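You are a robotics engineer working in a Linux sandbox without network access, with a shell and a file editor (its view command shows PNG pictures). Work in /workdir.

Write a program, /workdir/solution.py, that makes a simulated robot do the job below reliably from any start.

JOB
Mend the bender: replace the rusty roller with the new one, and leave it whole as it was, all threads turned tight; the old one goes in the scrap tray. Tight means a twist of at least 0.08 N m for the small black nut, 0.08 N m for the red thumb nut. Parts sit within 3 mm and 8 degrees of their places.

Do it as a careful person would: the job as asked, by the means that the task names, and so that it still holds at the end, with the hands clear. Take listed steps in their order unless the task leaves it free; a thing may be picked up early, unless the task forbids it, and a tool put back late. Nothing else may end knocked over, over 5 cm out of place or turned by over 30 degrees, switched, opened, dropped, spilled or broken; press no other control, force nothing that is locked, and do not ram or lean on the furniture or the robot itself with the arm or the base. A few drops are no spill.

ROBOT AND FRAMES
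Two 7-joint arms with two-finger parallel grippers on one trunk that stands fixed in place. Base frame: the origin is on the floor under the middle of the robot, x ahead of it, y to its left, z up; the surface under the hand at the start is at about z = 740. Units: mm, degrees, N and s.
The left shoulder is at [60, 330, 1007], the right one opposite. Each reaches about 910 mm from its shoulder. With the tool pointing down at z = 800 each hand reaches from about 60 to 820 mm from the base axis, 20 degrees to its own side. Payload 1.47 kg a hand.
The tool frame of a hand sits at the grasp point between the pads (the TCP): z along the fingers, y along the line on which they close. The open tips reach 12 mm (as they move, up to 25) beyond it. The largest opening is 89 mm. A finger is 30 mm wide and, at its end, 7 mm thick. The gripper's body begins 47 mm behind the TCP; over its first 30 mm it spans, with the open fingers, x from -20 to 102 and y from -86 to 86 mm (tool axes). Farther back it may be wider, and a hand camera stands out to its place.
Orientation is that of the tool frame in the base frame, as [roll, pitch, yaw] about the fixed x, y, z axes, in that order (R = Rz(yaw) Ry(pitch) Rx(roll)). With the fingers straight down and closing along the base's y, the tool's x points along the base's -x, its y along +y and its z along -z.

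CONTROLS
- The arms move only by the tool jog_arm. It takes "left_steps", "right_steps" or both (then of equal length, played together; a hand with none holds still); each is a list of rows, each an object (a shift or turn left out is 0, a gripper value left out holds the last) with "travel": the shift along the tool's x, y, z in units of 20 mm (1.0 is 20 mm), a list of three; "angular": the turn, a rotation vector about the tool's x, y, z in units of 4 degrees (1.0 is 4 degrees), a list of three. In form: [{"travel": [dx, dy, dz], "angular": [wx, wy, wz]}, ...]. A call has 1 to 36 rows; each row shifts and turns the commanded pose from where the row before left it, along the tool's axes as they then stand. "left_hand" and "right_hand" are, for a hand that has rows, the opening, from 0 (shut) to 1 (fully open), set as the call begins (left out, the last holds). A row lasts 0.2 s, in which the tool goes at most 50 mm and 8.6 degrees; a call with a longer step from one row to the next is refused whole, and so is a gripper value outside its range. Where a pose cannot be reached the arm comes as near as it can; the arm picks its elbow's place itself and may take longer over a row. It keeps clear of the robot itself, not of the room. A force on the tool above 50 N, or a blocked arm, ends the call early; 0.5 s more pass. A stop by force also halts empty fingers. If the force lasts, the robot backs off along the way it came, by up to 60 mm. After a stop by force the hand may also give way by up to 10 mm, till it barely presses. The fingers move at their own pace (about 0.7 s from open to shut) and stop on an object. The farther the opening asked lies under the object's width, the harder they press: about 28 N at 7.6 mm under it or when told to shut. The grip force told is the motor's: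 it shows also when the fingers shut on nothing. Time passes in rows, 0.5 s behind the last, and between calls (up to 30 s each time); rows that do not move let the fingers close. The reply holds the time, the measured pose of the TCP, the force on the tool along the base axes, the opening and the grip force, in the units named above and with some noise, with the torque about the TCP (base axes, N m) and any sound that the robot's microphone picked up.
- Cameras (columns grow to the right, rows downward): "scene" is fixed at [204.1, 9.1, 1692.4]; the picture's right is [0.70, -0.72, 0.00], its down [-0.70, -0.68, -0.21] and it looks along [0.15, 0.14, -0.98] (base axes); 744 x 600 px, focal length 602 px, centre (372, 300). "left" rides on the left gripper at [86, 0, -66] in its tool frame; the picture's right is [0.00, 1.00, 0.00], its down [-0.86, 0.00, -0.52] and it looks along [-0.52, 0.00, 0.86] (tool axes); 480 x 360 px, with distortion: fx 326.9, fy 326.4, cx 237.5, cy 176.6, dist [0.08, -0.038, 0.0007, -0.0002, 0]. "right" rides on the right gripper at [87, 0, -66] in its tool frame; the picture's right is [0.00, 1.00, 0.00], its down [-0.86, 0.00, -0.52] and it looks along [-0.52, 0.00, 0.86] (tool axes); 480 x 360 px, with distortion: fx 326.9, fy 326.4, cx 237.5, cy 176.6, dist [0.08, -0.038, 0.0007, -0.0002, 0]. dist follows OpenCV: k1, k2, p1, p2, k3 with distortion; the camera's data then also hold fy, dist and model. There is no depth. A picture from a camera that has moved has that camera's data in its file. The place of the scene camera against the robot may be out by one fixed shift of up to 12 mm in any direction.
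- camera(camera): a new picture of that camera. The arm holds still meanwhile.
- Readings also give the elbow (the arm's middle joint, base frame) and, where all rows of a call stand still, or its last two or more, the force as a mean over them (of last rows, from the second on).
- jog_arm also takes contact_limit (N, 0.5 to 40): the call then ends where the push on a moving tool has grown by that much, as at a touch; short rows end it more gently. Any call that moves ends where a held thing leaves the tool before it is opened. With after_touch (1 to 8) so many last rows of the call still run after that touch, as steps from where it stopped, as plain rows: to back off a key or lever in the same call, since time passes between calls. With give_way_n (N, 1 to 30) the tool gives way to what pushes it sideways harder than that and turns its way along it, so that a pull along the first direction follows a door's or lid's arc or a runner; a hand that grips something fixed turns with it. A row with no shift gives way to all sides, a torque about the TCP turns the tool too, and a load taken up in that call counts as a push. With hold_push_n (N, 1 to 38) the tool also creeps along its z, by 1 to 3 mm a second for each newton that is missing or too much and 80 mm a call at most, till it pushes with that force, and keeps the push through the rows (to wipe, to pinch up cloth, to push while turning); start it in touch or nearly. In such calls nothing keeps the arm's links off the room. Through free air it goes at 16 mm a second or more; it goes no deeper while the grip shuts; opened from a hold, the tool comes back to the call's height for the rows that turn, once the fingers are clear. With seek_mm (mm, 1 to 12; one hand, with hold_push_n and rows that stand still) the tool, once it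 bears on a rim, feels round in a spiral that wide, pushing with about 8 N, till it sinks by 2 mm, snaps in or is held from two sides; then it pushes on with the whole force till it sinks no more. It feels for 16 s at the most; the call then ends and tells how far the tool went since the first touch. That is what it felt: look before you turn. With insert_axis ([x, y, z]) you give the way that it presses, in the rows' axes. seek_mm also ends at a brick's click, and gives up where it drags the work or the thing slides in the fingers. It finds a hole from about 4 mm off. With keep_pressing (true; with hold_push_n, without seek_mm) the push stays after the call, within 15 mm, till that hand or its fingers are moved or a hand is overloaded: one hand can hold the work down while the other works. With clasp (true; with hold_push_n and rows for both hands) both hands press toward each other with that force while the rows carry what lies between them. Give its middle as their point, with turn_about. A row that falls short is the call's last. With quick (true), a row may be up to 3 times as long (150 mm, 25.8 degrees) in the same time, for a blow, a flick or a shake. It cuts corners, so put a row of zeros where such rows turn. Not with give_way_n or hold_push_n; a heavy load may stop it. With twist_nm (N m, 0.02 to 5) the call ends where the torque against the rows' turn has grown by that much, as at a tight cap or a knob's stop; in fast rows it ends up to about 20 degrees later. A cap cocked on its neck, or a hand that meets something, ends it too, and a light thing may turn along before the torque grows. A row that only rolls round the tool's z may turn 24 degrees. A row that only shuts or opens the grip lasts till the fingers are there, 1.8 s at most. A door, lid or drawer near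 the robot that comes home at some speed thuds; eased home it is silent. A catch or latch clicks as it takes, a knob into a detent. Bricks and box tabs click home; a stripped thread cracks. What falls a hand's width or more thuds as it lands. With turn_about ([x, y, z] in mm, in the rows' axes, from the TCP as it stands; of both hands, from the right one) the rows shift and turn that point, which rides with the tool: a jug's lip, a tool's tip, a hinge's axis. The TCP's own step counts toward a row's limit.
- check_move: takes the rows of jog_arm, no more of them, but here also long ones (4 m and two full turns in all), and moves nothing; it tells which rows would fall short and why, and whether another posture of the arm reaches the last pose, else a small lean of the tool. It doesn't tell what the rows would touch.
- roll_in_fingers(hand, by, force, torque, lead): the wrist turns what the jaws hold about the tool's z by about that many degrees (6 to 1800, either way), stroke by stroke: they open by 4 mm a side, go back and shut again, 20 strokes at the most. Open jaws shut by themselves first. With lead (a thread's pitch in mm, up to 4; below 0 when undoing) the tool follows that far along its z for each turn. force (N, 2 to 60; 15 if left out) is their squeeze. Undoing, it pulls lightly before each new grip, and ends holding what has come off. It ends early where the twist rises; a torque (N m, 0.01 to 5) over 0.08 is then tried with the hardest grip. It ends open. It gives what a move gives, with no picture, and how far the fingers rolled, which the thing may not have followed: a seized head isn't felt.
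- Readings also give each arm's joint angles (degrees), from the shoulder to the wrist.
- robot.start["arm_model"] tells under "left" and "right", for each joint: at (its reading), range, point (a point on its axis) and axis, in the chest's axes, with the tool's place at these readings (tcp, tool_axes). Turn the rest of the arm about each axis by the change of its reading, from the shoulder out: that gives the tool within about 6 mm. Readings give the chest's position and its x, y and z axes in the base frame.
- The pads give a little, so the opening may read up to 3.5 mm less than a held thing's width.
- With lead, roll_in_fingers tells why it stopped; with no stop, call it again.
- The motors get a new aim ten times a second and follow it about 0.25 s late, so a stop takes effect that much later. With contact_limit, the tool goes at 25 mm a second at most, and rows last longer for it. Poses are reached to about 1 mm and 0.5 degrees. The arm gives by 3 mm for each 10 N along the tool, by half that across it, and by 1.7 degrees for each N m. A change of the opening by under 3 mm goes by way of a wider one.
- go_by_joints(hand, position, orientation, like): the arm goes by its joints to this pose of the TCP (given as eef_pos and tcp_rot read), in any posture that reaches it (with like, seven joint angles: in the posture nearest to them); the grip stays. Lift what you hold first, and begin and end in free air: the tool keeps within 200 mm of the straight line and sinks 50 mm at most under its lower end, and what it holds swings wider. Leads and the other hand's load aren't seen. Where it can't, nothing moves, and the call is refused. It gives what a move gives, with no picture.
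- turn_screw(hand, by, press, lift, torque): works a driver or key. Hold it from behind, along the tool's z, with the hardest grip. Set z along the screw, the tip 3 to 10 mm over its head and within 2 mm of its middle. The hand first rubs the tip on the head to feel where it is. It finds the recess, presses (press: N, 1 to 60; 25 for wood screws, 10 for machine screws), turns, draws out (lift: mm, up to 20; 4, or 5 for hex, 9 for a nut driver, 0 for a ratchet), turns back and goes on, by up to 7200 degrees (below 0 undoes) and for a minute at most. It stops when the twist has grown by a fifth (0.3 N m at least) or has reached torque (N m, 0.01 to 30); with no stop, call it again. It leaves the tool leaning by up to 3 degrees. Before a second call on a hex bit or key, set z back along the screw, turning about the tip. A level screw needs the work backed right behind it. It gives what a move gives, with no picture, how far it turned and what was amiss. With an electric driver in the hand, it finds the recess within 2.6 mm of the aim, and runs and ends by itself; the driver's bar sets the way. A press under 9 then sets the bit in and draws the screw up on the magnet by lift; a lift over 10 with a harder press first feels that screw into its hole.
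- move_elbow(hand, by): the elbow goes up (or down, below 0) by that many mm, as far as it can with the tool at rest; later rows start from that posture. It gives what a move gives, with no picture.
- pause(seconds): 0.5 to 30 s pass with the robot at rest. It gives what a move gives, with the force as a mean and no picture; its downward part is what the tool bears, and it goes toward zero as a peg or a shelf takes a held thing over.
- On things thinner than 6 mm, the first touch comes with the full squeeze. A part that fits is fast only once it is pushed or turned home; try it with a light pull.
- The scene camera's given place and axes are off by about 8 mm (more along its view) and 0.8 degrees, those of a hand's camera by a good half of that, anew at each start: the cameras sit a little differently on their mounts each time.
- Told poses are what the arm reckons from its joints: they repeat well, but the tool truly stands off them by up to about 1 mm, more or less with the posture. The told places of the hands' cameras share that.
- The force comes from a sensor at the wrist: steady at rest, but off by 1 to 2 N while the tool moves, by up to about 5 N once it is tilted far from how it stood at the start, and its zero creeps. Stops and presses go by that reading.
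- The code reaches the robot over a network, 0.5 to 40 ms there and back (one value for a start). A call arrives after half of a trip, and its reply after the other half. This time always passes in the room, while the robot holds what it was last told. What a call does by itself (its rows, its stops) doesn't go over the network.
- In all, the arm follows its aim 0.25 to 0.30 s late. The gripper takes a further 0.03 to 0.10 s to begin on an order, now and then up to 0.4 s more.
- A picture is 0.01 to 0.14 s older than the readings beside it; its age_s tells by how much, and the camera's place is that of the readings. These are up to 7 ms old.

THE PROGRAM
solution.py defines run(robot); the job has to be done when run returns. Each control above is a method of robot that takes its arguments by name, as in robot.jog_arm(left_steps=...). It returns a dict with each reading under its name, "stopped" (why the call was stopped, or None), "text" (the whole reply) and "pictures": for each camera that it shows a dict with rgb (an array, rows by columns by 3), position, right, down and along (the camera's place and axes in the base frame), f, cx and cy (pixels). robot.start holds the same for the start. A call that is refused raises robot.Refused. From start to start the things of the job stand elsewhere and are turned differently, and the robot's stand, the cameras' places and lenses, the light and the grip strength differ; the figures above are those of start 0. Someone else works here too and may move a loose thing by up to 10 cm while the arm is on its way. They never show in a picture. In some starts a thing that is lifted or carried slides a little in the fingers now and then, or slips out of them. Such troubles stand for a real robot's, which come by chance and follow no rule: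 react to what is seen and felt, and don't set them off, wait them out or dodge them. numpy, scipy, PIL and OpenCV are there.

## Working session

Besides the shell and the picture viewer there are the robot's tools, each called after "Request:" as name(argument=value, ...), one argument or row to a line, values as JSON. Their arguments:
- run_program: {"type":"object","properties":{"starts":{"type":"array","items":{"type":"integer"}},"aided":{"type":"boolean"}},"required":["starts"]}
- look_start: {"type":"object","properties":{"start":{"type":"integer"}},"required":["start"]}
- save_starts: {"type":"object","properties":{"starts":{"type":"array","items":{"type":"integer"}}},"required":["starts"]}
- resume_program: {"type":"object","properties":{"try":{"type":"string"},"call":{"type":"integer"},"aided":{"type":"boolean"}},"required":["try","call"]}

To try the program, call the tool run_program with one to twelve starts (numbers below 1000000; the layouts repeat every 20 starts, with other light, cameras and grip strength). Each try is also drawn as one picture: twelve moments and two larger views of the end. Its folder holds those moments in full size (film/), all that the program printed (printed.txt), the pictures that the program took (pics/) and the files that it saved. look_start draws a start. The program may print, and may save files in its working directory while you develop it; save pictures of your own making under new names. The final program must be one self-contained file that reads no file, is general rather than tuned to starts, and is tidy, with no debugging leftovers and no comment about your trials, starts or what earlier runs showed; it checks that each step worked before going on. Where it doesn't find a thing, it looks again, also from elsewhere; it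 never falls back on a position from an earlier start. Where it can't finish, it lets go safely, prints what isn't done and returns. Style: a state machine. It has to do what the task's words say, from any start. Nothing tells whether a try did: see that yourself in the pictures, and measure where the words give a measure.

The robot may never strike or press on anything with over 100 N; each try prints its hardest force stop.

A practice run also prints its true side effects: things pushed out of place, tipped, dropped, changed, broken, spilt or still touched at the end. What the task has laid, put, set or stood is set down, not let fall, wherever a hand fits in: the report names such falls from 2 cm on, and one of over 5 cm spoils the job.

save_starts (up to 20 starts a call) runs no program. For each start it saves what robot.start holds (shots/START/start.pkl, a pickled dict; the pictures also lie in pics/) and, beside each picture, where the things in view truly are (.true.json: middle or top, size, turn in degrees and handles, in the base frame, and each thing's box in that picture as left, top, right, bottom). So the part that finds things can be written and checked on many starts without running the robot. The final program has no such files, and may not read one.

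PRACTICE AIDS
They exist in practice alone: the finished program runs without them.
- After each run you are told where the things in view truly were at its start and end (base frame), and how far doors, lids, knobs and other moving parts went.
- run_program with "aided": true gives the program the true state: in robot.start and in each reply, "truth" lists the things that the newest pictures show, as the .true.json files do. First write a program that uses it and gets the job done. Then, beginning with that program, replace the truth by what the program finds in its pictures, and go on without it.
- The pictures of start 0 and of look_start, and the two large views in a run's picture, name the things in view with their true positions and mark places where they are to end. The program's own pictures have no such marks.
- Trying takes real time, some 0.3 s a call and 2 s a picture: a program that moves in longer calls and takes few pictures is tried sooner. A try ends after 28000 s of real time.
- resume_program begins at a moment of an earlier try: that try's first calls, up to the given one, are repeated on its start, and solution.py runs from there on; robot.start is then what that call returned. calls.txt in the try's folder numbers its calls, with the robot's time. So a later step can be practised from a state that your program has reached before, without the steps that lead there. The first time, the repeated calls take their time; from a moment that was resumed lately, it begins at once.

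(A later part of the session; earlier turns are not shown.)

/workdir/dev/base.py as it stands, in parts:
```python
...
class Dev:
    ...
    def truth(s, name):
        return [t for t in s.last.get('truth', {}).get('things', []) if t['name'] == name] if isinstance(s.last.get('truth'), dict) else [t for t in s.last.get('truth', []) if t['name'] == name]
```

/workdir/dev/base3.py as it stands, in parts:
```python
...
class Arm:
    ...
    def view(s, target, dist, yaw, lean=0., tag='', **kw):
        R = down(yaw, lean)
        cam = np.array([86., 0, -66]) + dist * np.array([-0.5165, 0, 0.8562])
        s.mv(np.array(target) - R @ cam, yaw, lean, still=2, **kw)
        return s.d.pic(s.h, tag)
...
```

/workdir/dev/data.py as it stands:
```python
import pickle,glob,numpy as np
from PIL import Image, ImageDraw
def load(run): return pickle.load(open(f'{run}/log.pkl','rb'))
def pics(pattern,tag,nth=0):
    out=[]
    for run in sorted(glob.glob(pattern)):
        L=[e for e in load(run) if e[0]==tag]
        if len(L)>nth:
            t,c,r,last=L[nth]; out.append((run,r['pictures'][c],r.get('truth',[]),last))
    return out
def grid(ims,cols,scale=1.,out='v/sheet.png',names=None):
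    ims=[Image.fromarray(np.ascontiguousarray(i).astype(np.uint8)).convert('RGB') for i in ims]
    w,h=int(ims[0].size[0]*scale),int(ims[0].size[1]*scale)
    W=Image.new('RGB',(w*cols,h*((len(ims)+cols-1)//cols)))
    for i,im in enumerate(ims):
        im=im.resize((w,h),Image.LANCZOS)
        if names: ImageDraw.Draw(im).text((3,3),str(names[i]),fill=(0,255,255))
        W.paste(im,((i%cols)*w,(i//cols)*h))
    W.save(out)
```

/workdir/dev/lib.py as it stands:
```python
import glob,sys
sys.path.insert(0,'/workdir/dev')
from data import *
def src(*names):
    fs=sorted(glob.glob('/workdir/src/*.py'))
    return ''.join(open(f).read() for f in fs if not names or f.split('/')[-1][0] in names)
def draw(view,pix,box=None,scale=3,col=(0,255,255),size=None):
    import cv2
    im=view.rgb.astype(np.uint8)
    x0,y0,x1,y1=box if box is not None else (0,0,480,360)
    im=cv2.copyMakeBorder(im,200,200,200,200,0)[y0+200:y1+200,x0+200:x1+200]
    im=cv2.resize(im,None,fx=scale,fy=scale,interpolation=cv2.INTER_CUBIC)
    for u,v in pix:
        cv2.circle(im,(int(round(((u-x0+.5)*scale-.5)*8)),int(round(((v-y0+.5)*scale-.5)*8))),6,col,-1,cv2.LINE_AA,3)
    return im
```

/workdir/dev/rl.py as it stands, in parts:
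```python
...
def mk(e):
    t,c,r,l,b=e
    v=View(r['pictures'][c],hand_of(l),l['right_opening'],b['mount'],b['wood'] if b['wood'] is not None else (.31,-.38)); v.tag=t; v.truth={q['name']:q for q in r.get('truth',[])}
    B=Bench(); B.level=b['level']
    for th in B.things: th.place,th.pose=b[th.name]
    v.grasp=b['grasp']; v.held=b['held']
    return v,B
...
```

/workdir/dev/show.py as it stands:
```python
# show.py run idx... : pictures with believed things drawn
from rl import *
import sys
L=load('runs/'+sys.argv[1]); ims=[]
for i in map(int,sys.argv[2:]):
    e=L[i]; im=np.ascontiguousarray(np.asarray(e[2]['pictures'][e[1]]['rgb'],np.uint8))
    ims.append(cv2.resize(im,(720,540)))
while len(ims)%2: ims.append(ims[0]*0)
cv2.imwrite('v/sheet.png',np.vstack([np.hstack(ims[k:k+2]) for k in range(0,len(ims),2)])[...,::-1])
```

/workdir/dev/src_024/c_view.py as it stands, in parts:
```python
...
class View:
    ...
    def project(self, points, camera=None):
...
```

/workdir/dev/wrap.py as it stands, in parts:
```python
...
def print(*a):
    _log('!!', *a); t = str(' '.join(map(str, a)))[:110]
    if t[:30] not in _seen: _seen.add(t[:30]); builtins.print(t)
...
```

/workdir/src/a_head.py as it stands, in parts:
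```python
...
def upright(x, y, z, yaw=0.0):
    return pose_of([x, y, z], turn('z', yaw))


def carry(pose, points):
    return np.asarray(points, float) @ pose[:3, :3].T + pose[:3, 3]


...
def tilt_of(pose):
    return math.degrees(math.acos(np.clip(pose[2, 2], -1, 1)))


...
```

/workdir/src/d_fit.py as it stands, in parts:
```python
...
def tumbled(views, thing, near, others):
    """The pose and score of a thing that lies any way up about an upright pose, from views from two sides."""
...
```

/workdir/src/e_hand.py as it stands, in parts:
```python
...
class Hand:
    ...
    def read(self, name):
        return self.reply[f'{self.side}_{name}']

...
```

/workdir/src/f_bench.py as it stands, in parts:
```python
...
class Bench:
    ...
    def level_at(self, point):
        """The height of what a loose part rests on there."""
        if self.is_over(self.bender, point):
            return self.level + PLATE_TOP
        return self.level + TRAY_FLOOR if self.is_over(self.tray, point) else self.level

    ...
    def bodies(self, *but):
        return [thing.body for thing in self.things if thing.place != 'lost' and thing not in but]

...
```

```bash
cd /workdir && cat dev/rl.py; ls -t dev/*.py | head -8; grep -n "tumbled" runs/027_start9/out.txt | head -30 | cut -c1-150;  grep -n "STATE search crank" -A40 runs/027_start9/out.txt | grep -v "jog_\|check" | head -24 | cut -c1-200
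```

```text
from lib import *
exec(src('a','b','c','d','e','f'))
np.set_printoptions(precision=2,suppress=True,linewidth=200)
def hand_of(l): return pose_of(l['right_eef_pos'],Rotation.from_euler('xyz',l['right_tcp_rot'],degrees=True).as_matrix())
def mk(e):
    t,c,r,l,b=e
    v=View(r['pictures'][c],hand_of(l),l['right_opening'],b['mount'],b['wood'] if b['wood'] is not None else (.31,-.38)); v.tag=t; v.truth={q['name']:q for q in r.get('truth',[])}
    B=Bench(); B.level=b['level']
    for th in B.things: th.place,th.pose=b[th.name]
    v.grasp=b['grasp']; v.held=b['held']
    return v,B
def P(p): return '%s yaw %.1f tilt %.1f' % (p[:3, 3], yaw_of(p), tilt_of(p))
dev/topple.py
dev/story.py
dev/wrap.py
dev/crop.py
dev/drops.py
dev/t13.py
dev/t12.py
dev/j6b.py
51:      tumbled new roller [ 529.25 -298.75  745.85] yaw 35.6 tilt 45.9 q 0.38
163:      tumbled crank [ 270.08 -230.6   715.12] yaw 27.1 tilt 14.4 q 0.14
170:      tumbled crank [ 361.09 -142.3   753.64] yaw -139.7 tilt 102.2 q 0.23
177:      tumbled crank [ 400.26 -106.99  763.76] yaw -109.0 tilt 97.8 q 0.34
186:      tumbled crank [369.12 -18.5  752.76] yaw 86.0 tilt 12.0 q 0.08
193:      tumbled crank [392.53  43.44 749.14] yaw -179.0 tilt 50.7 q 0.10
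200:      tumbled crank [329.71 -66.99 745.1 ] yaw 3.4 tilt 97.5 q 0.12
213:      tumbled crank [319.24  41.99 749.29] yaw -99.6 tilt 39.5 q 0.14
220:      tumbled crank [ 403.34 -109.21  762.57] yaw -112.4 tilt 99.2 q 0.22
235:      tumbled crank [ 359.48 -144.84  762.14] yaw -140.9 tilt 98.0 q 0.26
242:      tumbled crank [301.29  60.39 762.51] yaw -89.7 tilt 43.4 q 0.19
249:      tumbled crank [316.24 -53.26 752.11] yaw -3.1 tilt 39.8 q 0.04
258:      tumbled crank [300.23  87.54 762.2 ] yaw -89.3 tilt 94.9 q 0.24
265:      tumbled crank [ 389.03 -167.34  765.07] yaw 84.1 tilt 98.4 q 0.28
272:      tumbled crank [342.06 102.06 733.76] yaw -119.9 tilt 30.3 q 0.05
283:      tumbled crank [360.25 -38.22 806.08] yaw 94.3 tilt 44.2 q 0.10
299:      tumbled crank [ 360.74 -143.05  753.85] yaw -139.9 tilt 102.5 q 0.25
306:      tumbled crank [ 400.01 -107.46  763.58] yaw -108.7 tilt 97.4 q 0.37
313:      tumbled crank [ 301.72 -251.88  722.02] yaw 71.6 tilt 18.7 q 0.14
320:      tumbled crank [300.68  50.23 765.28] yaw -89.6 tilt 44.4 q 0.16
329:      tumbled crank [390.4  -10.66 782.52] yaw 93.4 tilt 44.0 q 0.09
336:      tumbled crank [385.41 -62.75 761.4 ] yaw -176.9 tilt 101.9 q 0.07
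358:      tumbled crank [ 402.47 -108.86  764.93] yaw -111.4 tilt 99.3 q 0.27
365:      tumbled crank [328.74  52.42 759.36] yaw -96.4 tilt 108.7 q 0.19
382:      tumbled crank [ 358.87 -142.66  755.96] yaw -138.1 tilt 98.4 q 0.25
389:      tumbled crank [304.42 -55.49 748.72] yaw 92.3 tilt 93.9 q 0.38
396:      tumbled crank [316.09 -53.63 752.05] yaw -2.7 tilt 39.8 q 0.03
405:      tumbled crank [320.26  86.38 746.02] yaw -93.3 tilt 29.7 q 0.30
412:      tumbled crank [327.72  21.52 757.96] yaw -94.1 tilt 114.1 q 0.22
419:      tumbled crank [392.74 -94.05 746.67] yaw -98.5 tilt 98.5 q 0.27
153:STATE search crank cpu 23
156-   #122 pic 23
158-   #125 pic 24
160-   #128 pic 25
161-      settle crank [ 270.08 -235.7   739.3 ] yaw 32.1 tilt 0.0 q 0.09
162-      settle crank [ 279.33 -246.17  739.3 ] yaw 47.9 tilt 0.0 q 0.09
163-      tumbled crank [ 270.08 -230.6   715.12] yaw 27.1 tilt 14.4 q 0.14
165-   #131 pic 26
167-   #134 pic 27
168-      settle crank [ 309.78 -203.73  739.3 ] yaw 36.7 tilt 0.0 q 0.24
169-      settle crank [ 326.72 -208.94  739.3 ] yaw 52.4 tilt 0.0 q 0.25
170-      tumbled crank [ 361.09 -142.3   753.64] yaw -139.7 tilt 102.2 q 0.23
172-   #137 pic 28
174-   #140 pic 29
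175-      settle crank [ 353.75 -155.44  739.3 ] yaw 56.8 tilt 0.0 q 0.10
176-      settle crank [ 354.89 -158.81  739.3 ] yaw 61.9 tilt 0.0 q 0.11
177-      tumbled crank [ 400.26 -106.99  763.76] yaw -109.0 tilt 97.8 q 0.34
179-   #143 pic 30
181-   #146 pic 31
183-   #149 pic 32
184-      settle crank [374.24  60.32 759.3 ] yaw -86.6 tilt 0.0 q 0.01
185-      settle crank [372.4   53.86 759.3 ] yaw -87.1 tilt 0.0 q 0.00
186-      tumbled crank [369.12 -18.5  752.76] yaw 86.0 tilt 12.0 q 0.08
188-   #152 pic 33
```

```bash
cd /workdir && sed -n 38,62p runs/027_start9/out.txt | cut -c1-200; python3 dev/show.py 027_start9 26 27 28 29; grep -c tumbled runs/024_start*/out.txt runs/023_start*/out.txt | tr '\n' ' '
```

```text
   #41 jog_ 15 t51 [274.9 241.1 911.  -45.1  -0.    0.2] F [-0.3, -0.1, 0.1] Mz 0.0 op 88.8 J7 -48.5   
   #42 pic 10
      settle scrap tray [307.22 206.75 739.3 ] yaw 58.6 tilt 0.0 q 0.82
      settle scrap tray [307.54 206.72 739.3 ] yaw 58.8 tilt 0.0 q 0.56
   #43 move 0 t52 [274.4 240.9 911.3 -45.1  -0.    0.3] F [0.3, -0.4, -0.3] Mz 0.0 op 88.8 J7 -54.3 {'by': 200}  ['right hand out of reach, approached as far as the arm can: row 1']
STATE search new roller cpu 5
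   #44 jog_ 1 t53 [274.4 240.9 911.1 -45.1  -0.    0.2] F [0.2, -0.4, -0.2] Mz 0.01 op 88.8 J7 -54.3 {'right_hand': 1.0}  
   #46 jog_ 23 t65 [ 536.5 -301.2  842.6 -195.9    0.3   -0.2] F [-0.3, 0.1, -0.1] Mz 0.01 op 88.8 J7 18.6   
   #47 pic 11
   #49 jog_ 14 t68 [ 529.1 -286.3  842.6 -105.9   -0.2    0.1] F [-0.2, -0.4, -0.4] Mz 0.0 op 88.8 J7 -67.2   
   #50 pic 12
      settle new roller [ 513.99 -287.47  739.3 ] yaw 26.9 tilt 0.0 q 0.34
      settle new roller [ 518.11 -299.54  739.3 ] yaw 29.7 tilt 0.0 q 0.35
      tumbled new roller [ 529.25 -298.75  745.85] yaw 35.6 tilt 45.9 q 0.38
   #51 move 0 t78 [ 529.  -286.2  842.6 -106.    -0.2    0.1] F [-0.2, -0.1, 0.0] Mz 0.01 op 88.8 J7 -67.2 {'by': 200}  ['right hand out of reach, approached as far as the arm can: row 1']
STATE unscrew red thumb nut cpu 21
   #52 jog_ 11 t81 [352.5  19.4 863.9 -90.1   0.2  -0.2] F [-0.3, -0.1, -0.3] Mz 0.0 op 41.6 J7 -36.7 {'right_hand': 0.47}  
   #53 pic 13
      look_at_post [353.07  18.96 739.3 ] yaw -0.1 tilt 0.0
   #54 jog_ 1 t82 [352.6  18.5 855.7 -90.1   0.2  -0.3] F [-0.1, -0.3, 0.1] Mz 0.0 op 41.6 J7 -36.2   
   #55 jog_ 6 t84 [352.6  19.  833.6 -90.1   0.2  -0.2] F [-0.2, 0.1, 0.4] Mz 0.0 op 41.6 J7 -34.6 {'contact_limit': 5}  
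   #56 jog_ 1 t85 [352.8  18.9 833.6 -90.1   0.1  -0.2] F [2.1, -0.4, 0.3] Mz 0.0 op 26.8 J7 -34.5 {'right_hand': 0.0}  
   #57 pic 14
      seen_in_hand red thumb nut [ 0.37  0.42 27.2 ] (was [ 0.15  0.   27.2 ]) q 0.83
   #58 roll 0 t157 [ 352.4   19.6  836.9 -289.3    0.7   -0.1] F [-0.6, -0.4, 0.2] Mz 0.01 op 41.2 J7 -175.9 {'by': -1080, 'lead': -1.0}  ['fingers rolled: -881.0']
runs/024_start52/out.txt:0 runs/024_start53/out.txt:0 runs/024_start54/out.txt:0 runs/024_start55/out.txt:0 runs/024_start56/out.txt:0 runs/024_start57/out.txt:0 runs/024_start58/out.txt:0 runs/024_start59/out.txt:0 runs/024_start61/out.txt:0 runs/024_start63/out.txt:0 runs/024_start67/out.txt:0 runs/024_start68/out.txt:0 runs/023_start40/out.txt:0 runs/023_start41/out.txt:0 runs/023_start42/out.txt:0 runs/023_start43/out.txt:0 runs/023_start44/out.txt:0 runs/023_start45/out.txt:0 runs/023_start46/out.txt:0 runs/023_start47/out.txt:0 runs/023_start48/out.txt:0 runs/023_start49/out.txt:0 runs/023_start50/out.txt:0 runs/023_start51/out.txt:0 
```

View /workdir/v/sheet.png

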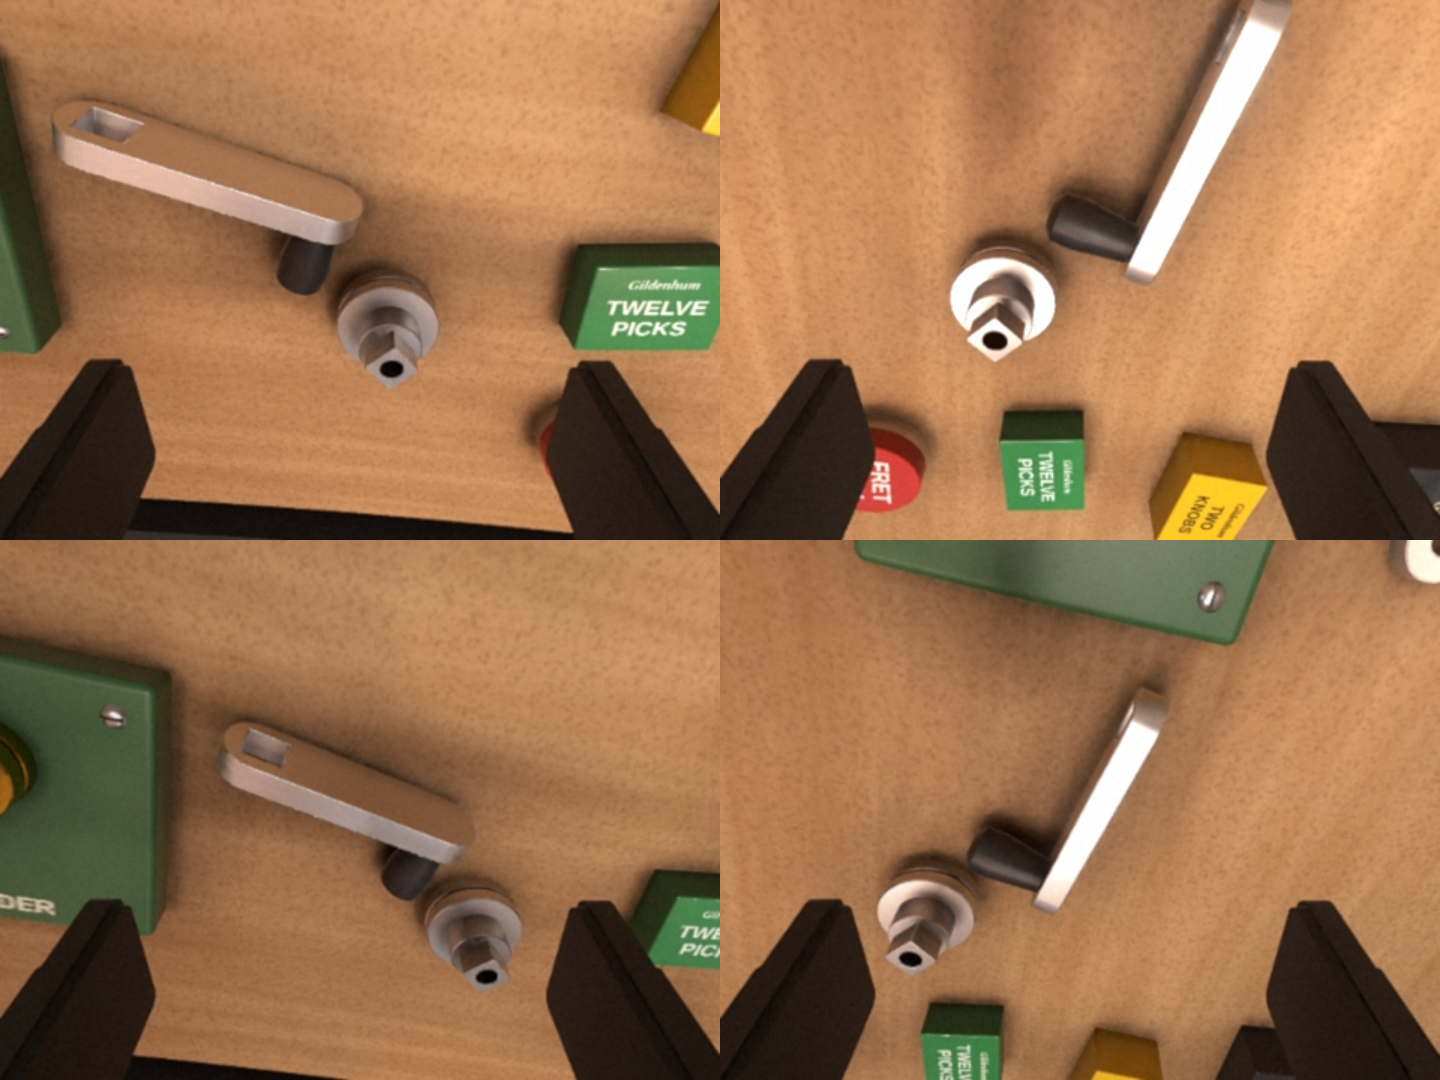

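```bash
cd /workdir && sed -n 1,36p runs/027_start9/out.txt | grep -v "jog_" | cut -c1-250; python3 dev/show.py 027_start9 1 2 3 11 12
```

```text
STATE park_left_arm None cpu 0
   #1 go_b 0 t2 [ 652.6  204.4 1498.9   13.4   31.9  -67.4] F [0.3, 0.6, -1.0] Mz -0.11 op 88.8 J7 -154.9   
STATE find_bender None cpu 0
   #5 pic 0
      sightings bender [354.  22. 740.] q 0.69; [353. 103. 740.] q 0.15; [551.  10. 740.] q 0.07; [589. 143. 740.] q 0.05
STATE survey None cpu 1
   #8 pic 1
   #11 pic 2
   #14 pic 3
STATE measure_bender None cpu 2
   #17 pic 4
   #20 pic 5
   #23 pic 6
   #26 pic 7
   #29 pic 8
      calibrated [352.99  19.44 740.  ] yaw -0.2 tilt 0.0 q 0.77 mount [1.37 4.1  2.04]
      seen_on_post crank [352.82  19.53 784.96] yaw -90.1 tilt 1.2 q 0.70
   #34 move 0 t42 [352.3  19.4 864.  -90.   -0.3  -0.4] F [-0.1, -0.2, 0.2] Mz -0.01 op 88.8 J7 -34.7 {'by': 200}  ['right hand out of reach, approached as far as the arm can: row 1']
STATE search scrap tray cpu 4
```

View /workdir/v/sheet.png

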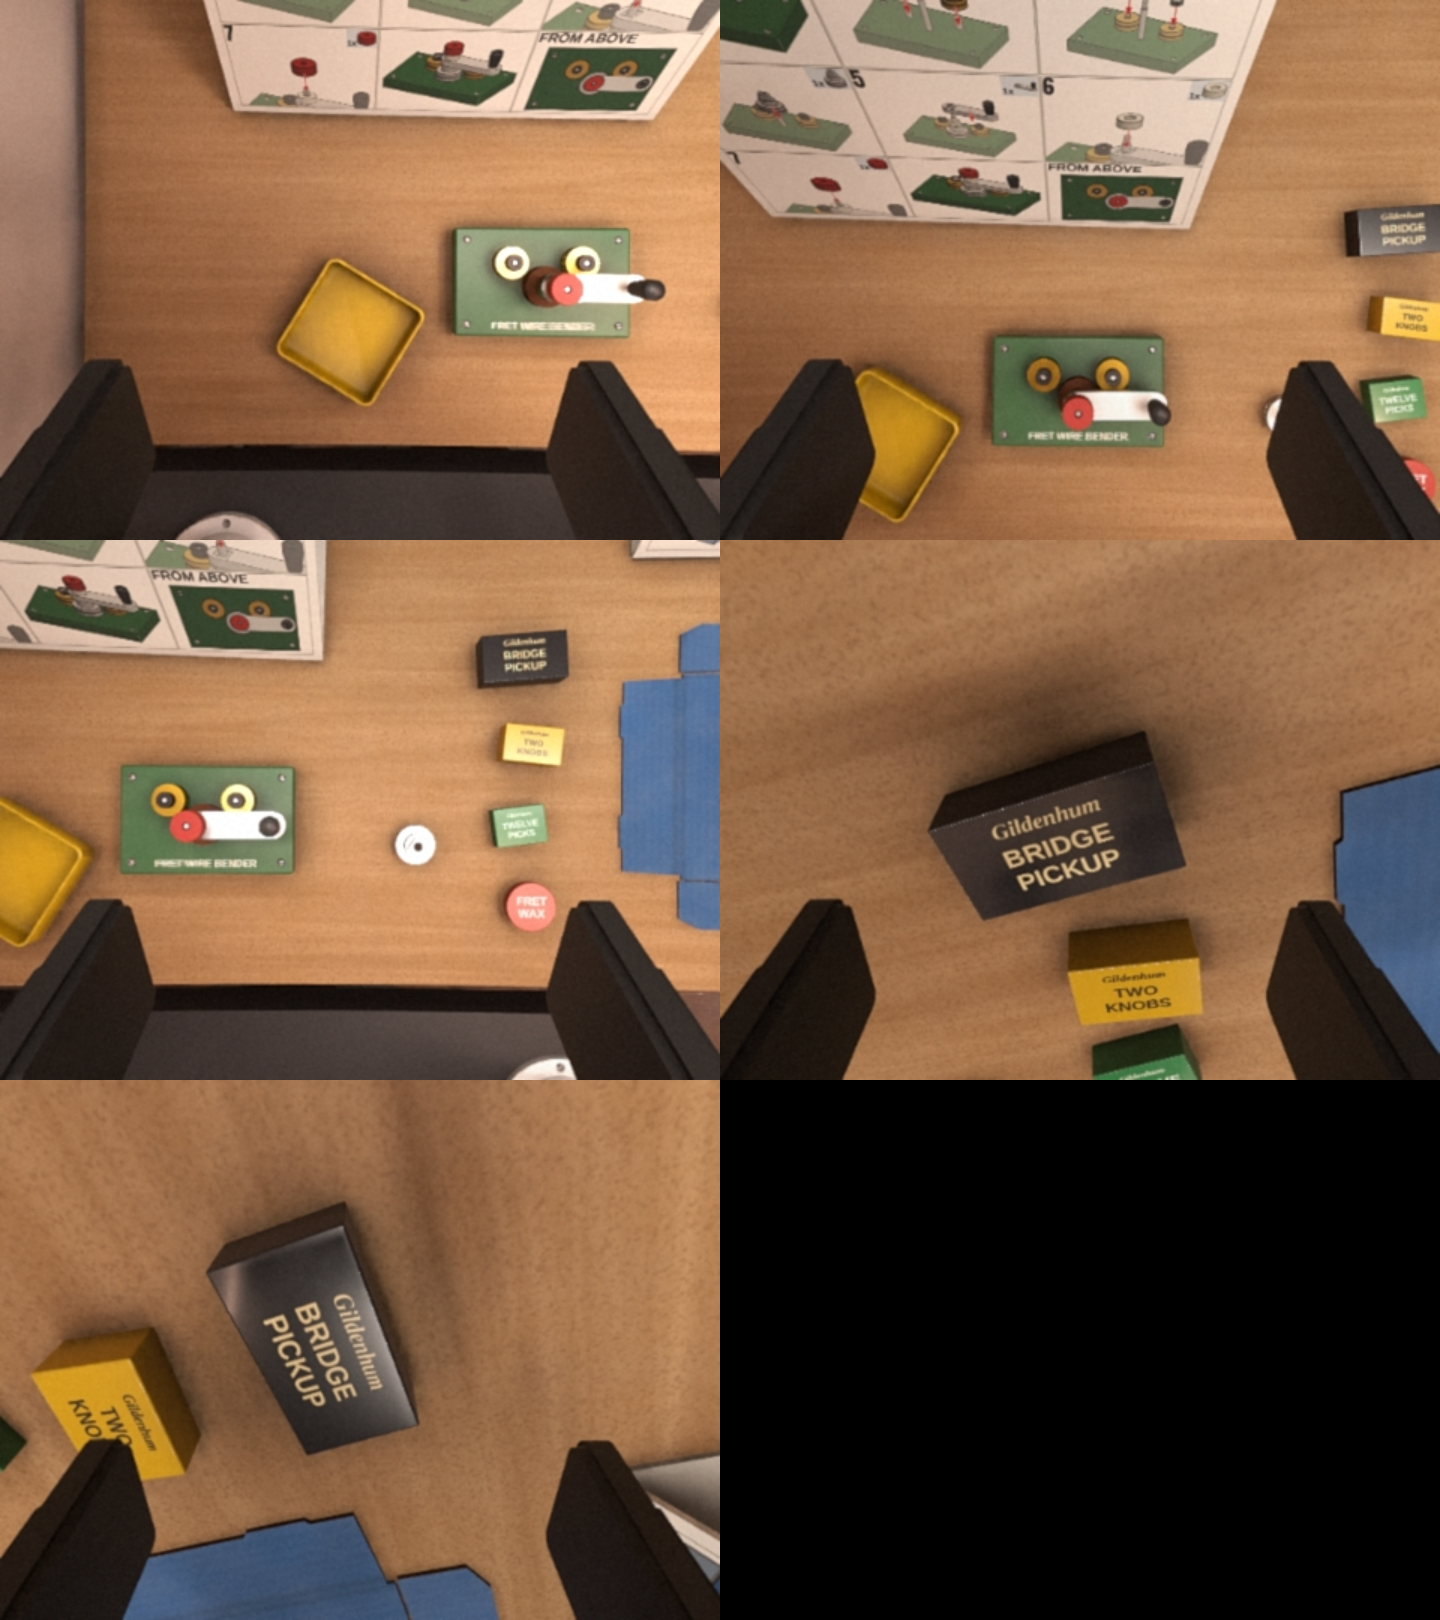

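```bash
cd /workdir && cat dev/lib.py | head -40; grep -c tumbled runs/*/out.txt | grep -v ":0" | tr '\n' ' '; python3 - <<'E'
import pickle
L=pickle.load(open('/workdir/runs/027_start9/log.pkl','rb'))
print(type(L), len(L)); e=L[26]; print(e[2]['truth'][0])
E
```

```text
import glob,sys
sys.path.insert(0,'/workdir/dev')
from data import *
def src(*names):
    fs=sorted(glob.glob('/workdir/src/*.py'))
    return ''.join(open(f).read() for f in fs if not names or f.split('/')[-1][0] in names)
def draw(view,pix,box=None,scale=3,col=(0,255,255),size=None):
    import cv2
    im=view.rgb.astype(np.uint8)
    x0,y0,x1,y1=box if box is not None else (0,0,480,360)
    im=cv2.copyMakeBorder(im,200,200,200,200,0)[y0+200:y1+200,x0+200:x1+200]
    im=cv2.resize(im,None,fx=scale,fy=scale,interpolation=cv2.INTER_CUBIC)
    for u,v in pix:
        cv2.circle(im,(int(round(((u-x0+.5)*scale-.5)*8)),int(round(((v-y0+.5)*scale-.5)*8))),6,col,-1,cv2.LINE_AA,3)
    return im
runs/025_start0/out.txt:1 runs/025_start12/out.txt:17 runs/025_start16/out.txt:4 runs/025_start9/out.txt:2 runs/026_start12/out.txt:5 runs/026_start13/out.txt:2 runs/026_start18/out.txt:12 runs/026_start2/out.txt:72 runs/026_start9/out.txt:2 runs/027_start0/out.txt:11 runs/027_start10/out.txt:1 runs/027_start18/out.txt:49 runs/027_start6/out.txt:41 runs/027_start9/out.txt:38 <class 'list'> 133
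{'name': 'new roller', 'centre': [328.0, -196.0, 758.0], 'size': [39.0, 39.0, 36.0], 'yaw': 48.0, 'tilt': 0, 'foot_top_z': [740.0, 776.0]}
```

```bash
cd /workdir && cat > /tmp/p2.py <<'E'
import sys
sys.path.insert(0,'/workdir/dev'); from sub import sub
sub('d',"""    tilts += itertools.product((45, thing.side_tilt), ways)
""","""    tilts += itertools.product({45, 90, thing.side_tilt}, ways)
""")
E
python3 /tmp/p2.py
cat > dev/t14.py <<'E'
from rl import *
import re, pickle
from multiprocessing import Pool
def band(view, thing, pose, others, a=4, b=12):
    sil=np.zeros(view.clear.shape,np.uint8)
    for blk in thing.blocks:
        pts=np.vstack([np.c_[blk.outline,np.full(len(blk.outline),z)] for z in (blk.low,blk.high)])
        cv2.fillConvexPoly(sil,cv2.convexHull(view.project(carry(pose,pts)).round().astype(np.int32)),1)
    d=ndimage.distance_transform_edt(sil==0)
    m=(d>a)&(d<b)&(view.clear>0)
    ins=(sil>0)&(view.clear>0)
    if m.sum()<10 or ins.sum()<10: return 0,0,0,0
    return view.masks['bare'][m].mean(), np.maximum(view.masks['bare'],np.maximum(view.masks['green'],view.masks['yellow']))[m].mean(), view.masks[thing.colour][ins].mean(), view.masks['bare'][ins].mean()
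def job(run):
    L=load('runs/'+run); out=[]; pics=[]; st=[]; state=''; seen=[]
    lines=open('runs/%s/out.txt'%run).read().split('\n')
    for k,l in enumerate(lines):
        if l.startswith('STATE'): state=l.split()[1]; pics=[]; st=[]
        m=re.match(r'\s+#\d+ pic (\d+)',l)
        if m: pics.append(int(m.group(1))); st=[]
        m=re.match(r'\s+settle (.*?) \[(.*?)\] yaw (\S+) tilt (\S+) q (\S+)',l)
        if m and state in('search','inspect') and 'tray' not in m.group(1):
            st.append((m.group(1),np.array(m.group(2).split(),float),float(m.group(3)),float(m.group(5))))
            if len(st)==2 and len(pics)>=2:
                vs=[mk(L[i]) for i in pics[-2:]]; B=vs[-1][1]; vs=[v for v,_ in vs]
                th=[t for t in B.things if t.name==st[0][0]][0]; others=B.bodies(th)
                pose=upright(*st[0][1],st[0][2]); kind='up'; q=min(st[0][3],st[1][3])
                if 'tumbled' in lines[k+1]:
                    key=(th.name,tuple((st[0][1][:2]/25).round()))
                    if seen.count(key)>=2: continue
                    seen.append(key)
                    pose,q=tumbled(vs,th,pose,others); kind='tu'
                T=vs[0].truth.get(th.name) or vs[1].truth.get(th.name)
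                sk=carry(pose,th.skin); c=(sk.max(0)+sk.min(0))/2
                err=np.linalg.norm(c-T['centre']) if T else 999; tt=T['tilt'] if T else -1
                r=(run,pics[-1],th.name[:6],kind,q,err,tilt_of(pose),tt,np.mean([band(v,th,pose,others) for v in vs],0),B.level_at(carry(pose,th.middle))-B.level)
                out.append(r)
    return out
if __name__=='__main__':
    runs=[r.split('/')[1] for r in sorted(glob.glob('runs/02[0-7]_start*'))]
    with Pool(2) as p: R=sum(p.map(job,runs,1),[])
    pickle.dump(R,open('/tmp/t14.pkl','wb')); print(len(R))
E
cd /workdir && OMP_NUM_THREADS=1 OPENBLAS_NUM_THREADS=1 timeout 3000 python3 dev/t14.py
```

```text
Still running in the background as job /tmp/bash_jobs.1000/87087b7f4dc2 (pid 8118).
```

```bash
cd /workdir && tail -20 /tmp/bash_jobs.1000/87087b7f4dc2/stderr; ls runs | grep -E "^02[0-7]" | tr '\n' ' '
```

```text
  File "/workdir/dev/t14.py", line 15, in job
    L=load('runs/'+run); out=[]; pics=[]; st=[]; state=''; seen=[]
  File "/workdir/dev/data.py", line 3, in load
    def load(run): return pickle.load(open(f'{run}/log.pkl','rb'))
                                      ~~~~^^^^^^^^^^^^^^^^^^^^^^^
FileNotFoundError: [Errno 2] No such file or directory: 'runs/021_start0/log.pkl'
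"""

The above exception was the direct cause of the following exception:

Traceback (most recent call last):
  File "/workdir/dev/t14.py", line 41, in <module>
    with Pool(2) as p: R=sum(p.map(job,runs,1),[])
                             ~~~~~^^^^^^^^^^^^
FileNotFoundError: [Errno 2] No such file or directory: 'runs/021_start0/log.pkl'
020_start0 020_start12 020_start13 020_start18 020_start19 020_start4 020_start6 020_start9 021_start0 022_start0 022_start12 022_start13 022_start15 022_start18 022_start19 022_start4 022_start7 023_start40 023_start41 023_start42 023_start43 023_start44 023_start45 023_start46 023_start47 023_start48 023_start49 023_start50 023_start51 024_start52 024_start53 024_start54 024_start55 024_start56 024_start57 024_start58 024_start59 024_start61 024_start63 024_start67 024_start68 025_start0 025_start12 025_start16 025_start9 026_start12 026_start13 026_start18 026_start2 026_start5 026_start9 027_start0 027_start10 027_start16 027_start18 027_start6 027_start9 
```

```bash
cd /workdir && mkdir -p /tmp/t14 && python3 - <<'E'
s=open('dev/t14.py').read()
s=s.replace("if seen.count(key)>=2: continue","if seen.count(key)>=1 or len(seen)>=14: continue")
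s=s.replace("r=(run,pics[-1],","r=(run,pics[-2:],pose,")
s=s.replace("    return out\n","    pickle.dump(out,open('/tmp/t14/'+run,'wb'))\n    return out\n")
s=s.replace("glob.glob('runs/02[0-7]_start*'))]","glob.glob('runs/02[0-7]_start*/log.pkl'))][::-1]")
open('dev/t14.py','w').write(s)
E
OMP_NUM_THREADS=1 OPENBLAS_NUM_THREADS=1 timeout 3000 python3 dev/t14.py
```

```text
Still running in the background as job /tmp/bash_jobs.1000/af284f61e3f8 (pid 8796).
```

```bash
cd /workdir && python3 - <<'E'
import pickle, numpy as np
np.set_printoptions(precision=2,suppress=True,linewidth=200)
R=pickle.load(open('/tmp/t14.pkl','rb'))
up=[r for r in R if r[4]=='up']
print(len(up),'upright; by part/level: min q, min bare band, min ground band, min inside colour')
import collections
G=collections.defaultdict(list)
for r in up: G[(r[3],round(r[10]))].append([r[5],*r[9],r[6]])
for k,v in sorted(G.items()):
    v=np.array(v); print(k,len(v),'min',v.min(0)[:4],'p10',np.percentile(v,10,0)[:4],'maxerr',v[:,5].max().round())
print('tumbled with q>0.28 or true')
for r in sorted([r for r in R if r[4]=='tu'],key=lambda r:-r[5]):
    ok=r[6]<7 and abs(r[7]-r[8])<12
    if r[5]>0.27 or ok: print('OK ' if ok else 'BAD',r[0][:11],r[1][1],r[3],'q %.2f err %.0f tilt %.0f/%.0f'%(r[5],r[6],r[7],r[8]),r[9],'lvl %.0f'%r[10])
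E
```

```text
188 upright; by part/level: min q, min bare band, min ground band, min inside colour
('crank', 0) 19 min [0.05 0.44 0.44 0.29] p10 [0.08 0.58 0.58 0.38] maxerr 305.0
('crank', 20) 4 min [0.03 0.05 0.48 0.13] p10 [0.05 0.09 0.52 0.19] maxerr 156.0
('new ro', 0) 54 min [0.31 0.61 0.64 0.82] p10 [0.63 0.84 0.85 0.84] maxerr 2.0
('red th', 0) 20 min [0.04 0.39 0.39 0.31] p10 [0.64 0.69 0.7  0.78] maxerr 212.0
('red th', 20) 1 min [0.91 0.21 0.71 0.84] p10 [0.91 0.21 0.71 0.84] maxerr 1.0
('rusty ', 0) 7 min [0.51 0.77 0.77 0.76] p10 [0.54 0.78 0.82 0.77] maxerr 2.0
('rusty ', 4) 33 min [0.55 0.   0.41 0.58] p10 [0.58 0.   0.52 0.62] maxerr 2.0
('rusty ', 20) 5 min [0.   0.01 0.65 0.  ] p10 [0.   0.04 0.66 0.01] maxerr 93.0
('white ', 0) 6 min [0.   0.09 0.67 0.09] p10 [0.42 0.35 0.67 0.48] maxerr 190.0
('white ', 20) 39 min [0.   0.   0.19 0.09] p10 [0.25 0.   0.2  0.42] maxerr 109.0
tumbled with q>0.28 or true
OK  025_start16 78 red th q 0.79 err 1 tilt 90/90 [0.86 0.86 0.6  0.  ] lvl 0
OK  027_start10 26 crank q 0.76 err 1 tilt 1/0 [0.8  0.8  0.94 0.03] lvl 0
OK  027_start18 70 crank q 0.71 err 4 tilt 98/98 [0.87 0.9  0.61 0.32] lvl 0
OK  027_start9 57 crank q 0.67 err 5 tilt 98/98 [0.86 0.86 0.65 0.28] lvl 0
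OK  027_start0 92 red th q 0.66 err 2 tilt 88/90 [0.89 0.89 0.64 0.  ] lvl 0
OK  027_start18 26 crank q 0.65 err 5 tilt 98/98 [0.85 0.89 0.55 0.36] lvl 0
BAD 026_start9 27 crank q 0.65 err 13 tilt 98/98 [0.8  0.8  0.64 0.26] lvl 0
BAD 025_start12 31 rusty  q 0.64 err 8 tilt 121/120 [0.69 0.69 0.84 0.04] lvl 0
OK  025_start0 58 red th q 0.61 err 2 tilt 87/90 [0.84 0.84 0.63 0.  ] lvl 0
OK  025_start9 33 rusty  q 0.59 err 4 tilt 122/120 [0.82 0.82 0.65 0.03] lvl 0
OK  027_start0 57 new ro q 0.56 err 7 tilt 122/120 [0.75 0.75 0.47 0.35] lvl 0
BAD 026_start2 45 crank q 0.46 err 16 tilt 96/98 [0.82 0.82 0.51 0.39] lvl 0
BAD 027_start18 45 new ro q 0.44 err 262 tilt 119/90 [0.2  0.2  0.72 0.05] lvl 0
BAD 027_start9 43 crank q 0.41 err 9 tilt 97/98 [0.86 0.86 0.6  0.31] lvl 0
BAD 027_start0 35 new ro q 0.41 err 198 tilt 48/120 [0.11 0.11 0.7  0.12] lvl 0
BAD 027_start9 12 new ro q 0.40 err 217 tilt 45/0 [0.07 0.07 0.76 0.02] lvl 0
BAD 027_start6 56 new ro q 0.40 err 251 tilt 29/89 [0.05 0.05 0.73 0.  ] lvl 0
BAD 025_start9 12 new ro q 0.39 err 213 tilt 90/0 [0.14 0.14 0.77 0.03] lvl 0
BAD 027_start6 42 new ro q 0.39 err 233 tilt 44/89 [0.18 0.18 0.68 0.03] lvl 0
BAD 027_start6 54 new ro q 0.39 err 233 tilt 48/89 [0.18 0.18 0.68 0.03] lvl 0
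BAD 027_start6 68 new ro q 0.38 err 36 tilt 86/89 [0.29 0.42 0.83 0.14] lvl 0
BAD 027_start0 37 new ro q 0.36 err 197 tilt 89/120 [0.29 0.29 0.67 0.17] lvl 0
BAD 026_start2 33 crank q 0.34 err 177 tilt 29/98 [0.41 0.41 0.77 0.16] lvl 0
BAD 025_start16 41 rusty  q 0.33 err 8 tilt 120/120 [0.88 0.88 0.64 0.04] lvl 0
BAD 027_start18 50 crank q 0.33 err 200 tilt 26/98 [0.21 0.21 0.78 0.16] lvl 0
BAD 026_start18 61 crank q 0.33 err 209 tilt 16/98 [0.33 0.33 0.63 0.21] lvl 0
BAD 027_start6 73 new ro q 0.33 err 3 tilt 117/89 [0.34 0.34 0.72 0.1 ] lvl 0
BAD 027_start9 41 crank q 0.31 err 151 tilt 26/98 [0.16 0.74 0.25 0.01] lvl 20
BAD 027_start18 72 crank q 0.30 err 247 tilt 12/98 [0.09 0.87 0.22 0.  ] lvl 20
BAD 027_start0 43 new ro q 0.29 err 417 tilt 94/120 [0.2  0.2  0.54 0.  ] lvl 0
BAD 027_start18 38 crank q 0.29 err 201 tilt 28/98 [0.33 0.33 0.55 0.23] lvl 0
BAD 027_start0 41 new ro q 0.28 err 439 tilt 86/120 [0.24 0.24 0.63 0.15] lvl 0
BAD 027_start18 68 crank q 0.28 err 198 tilt 29/98 [0.55 0.55 0.63 0.09] lvl 0
```

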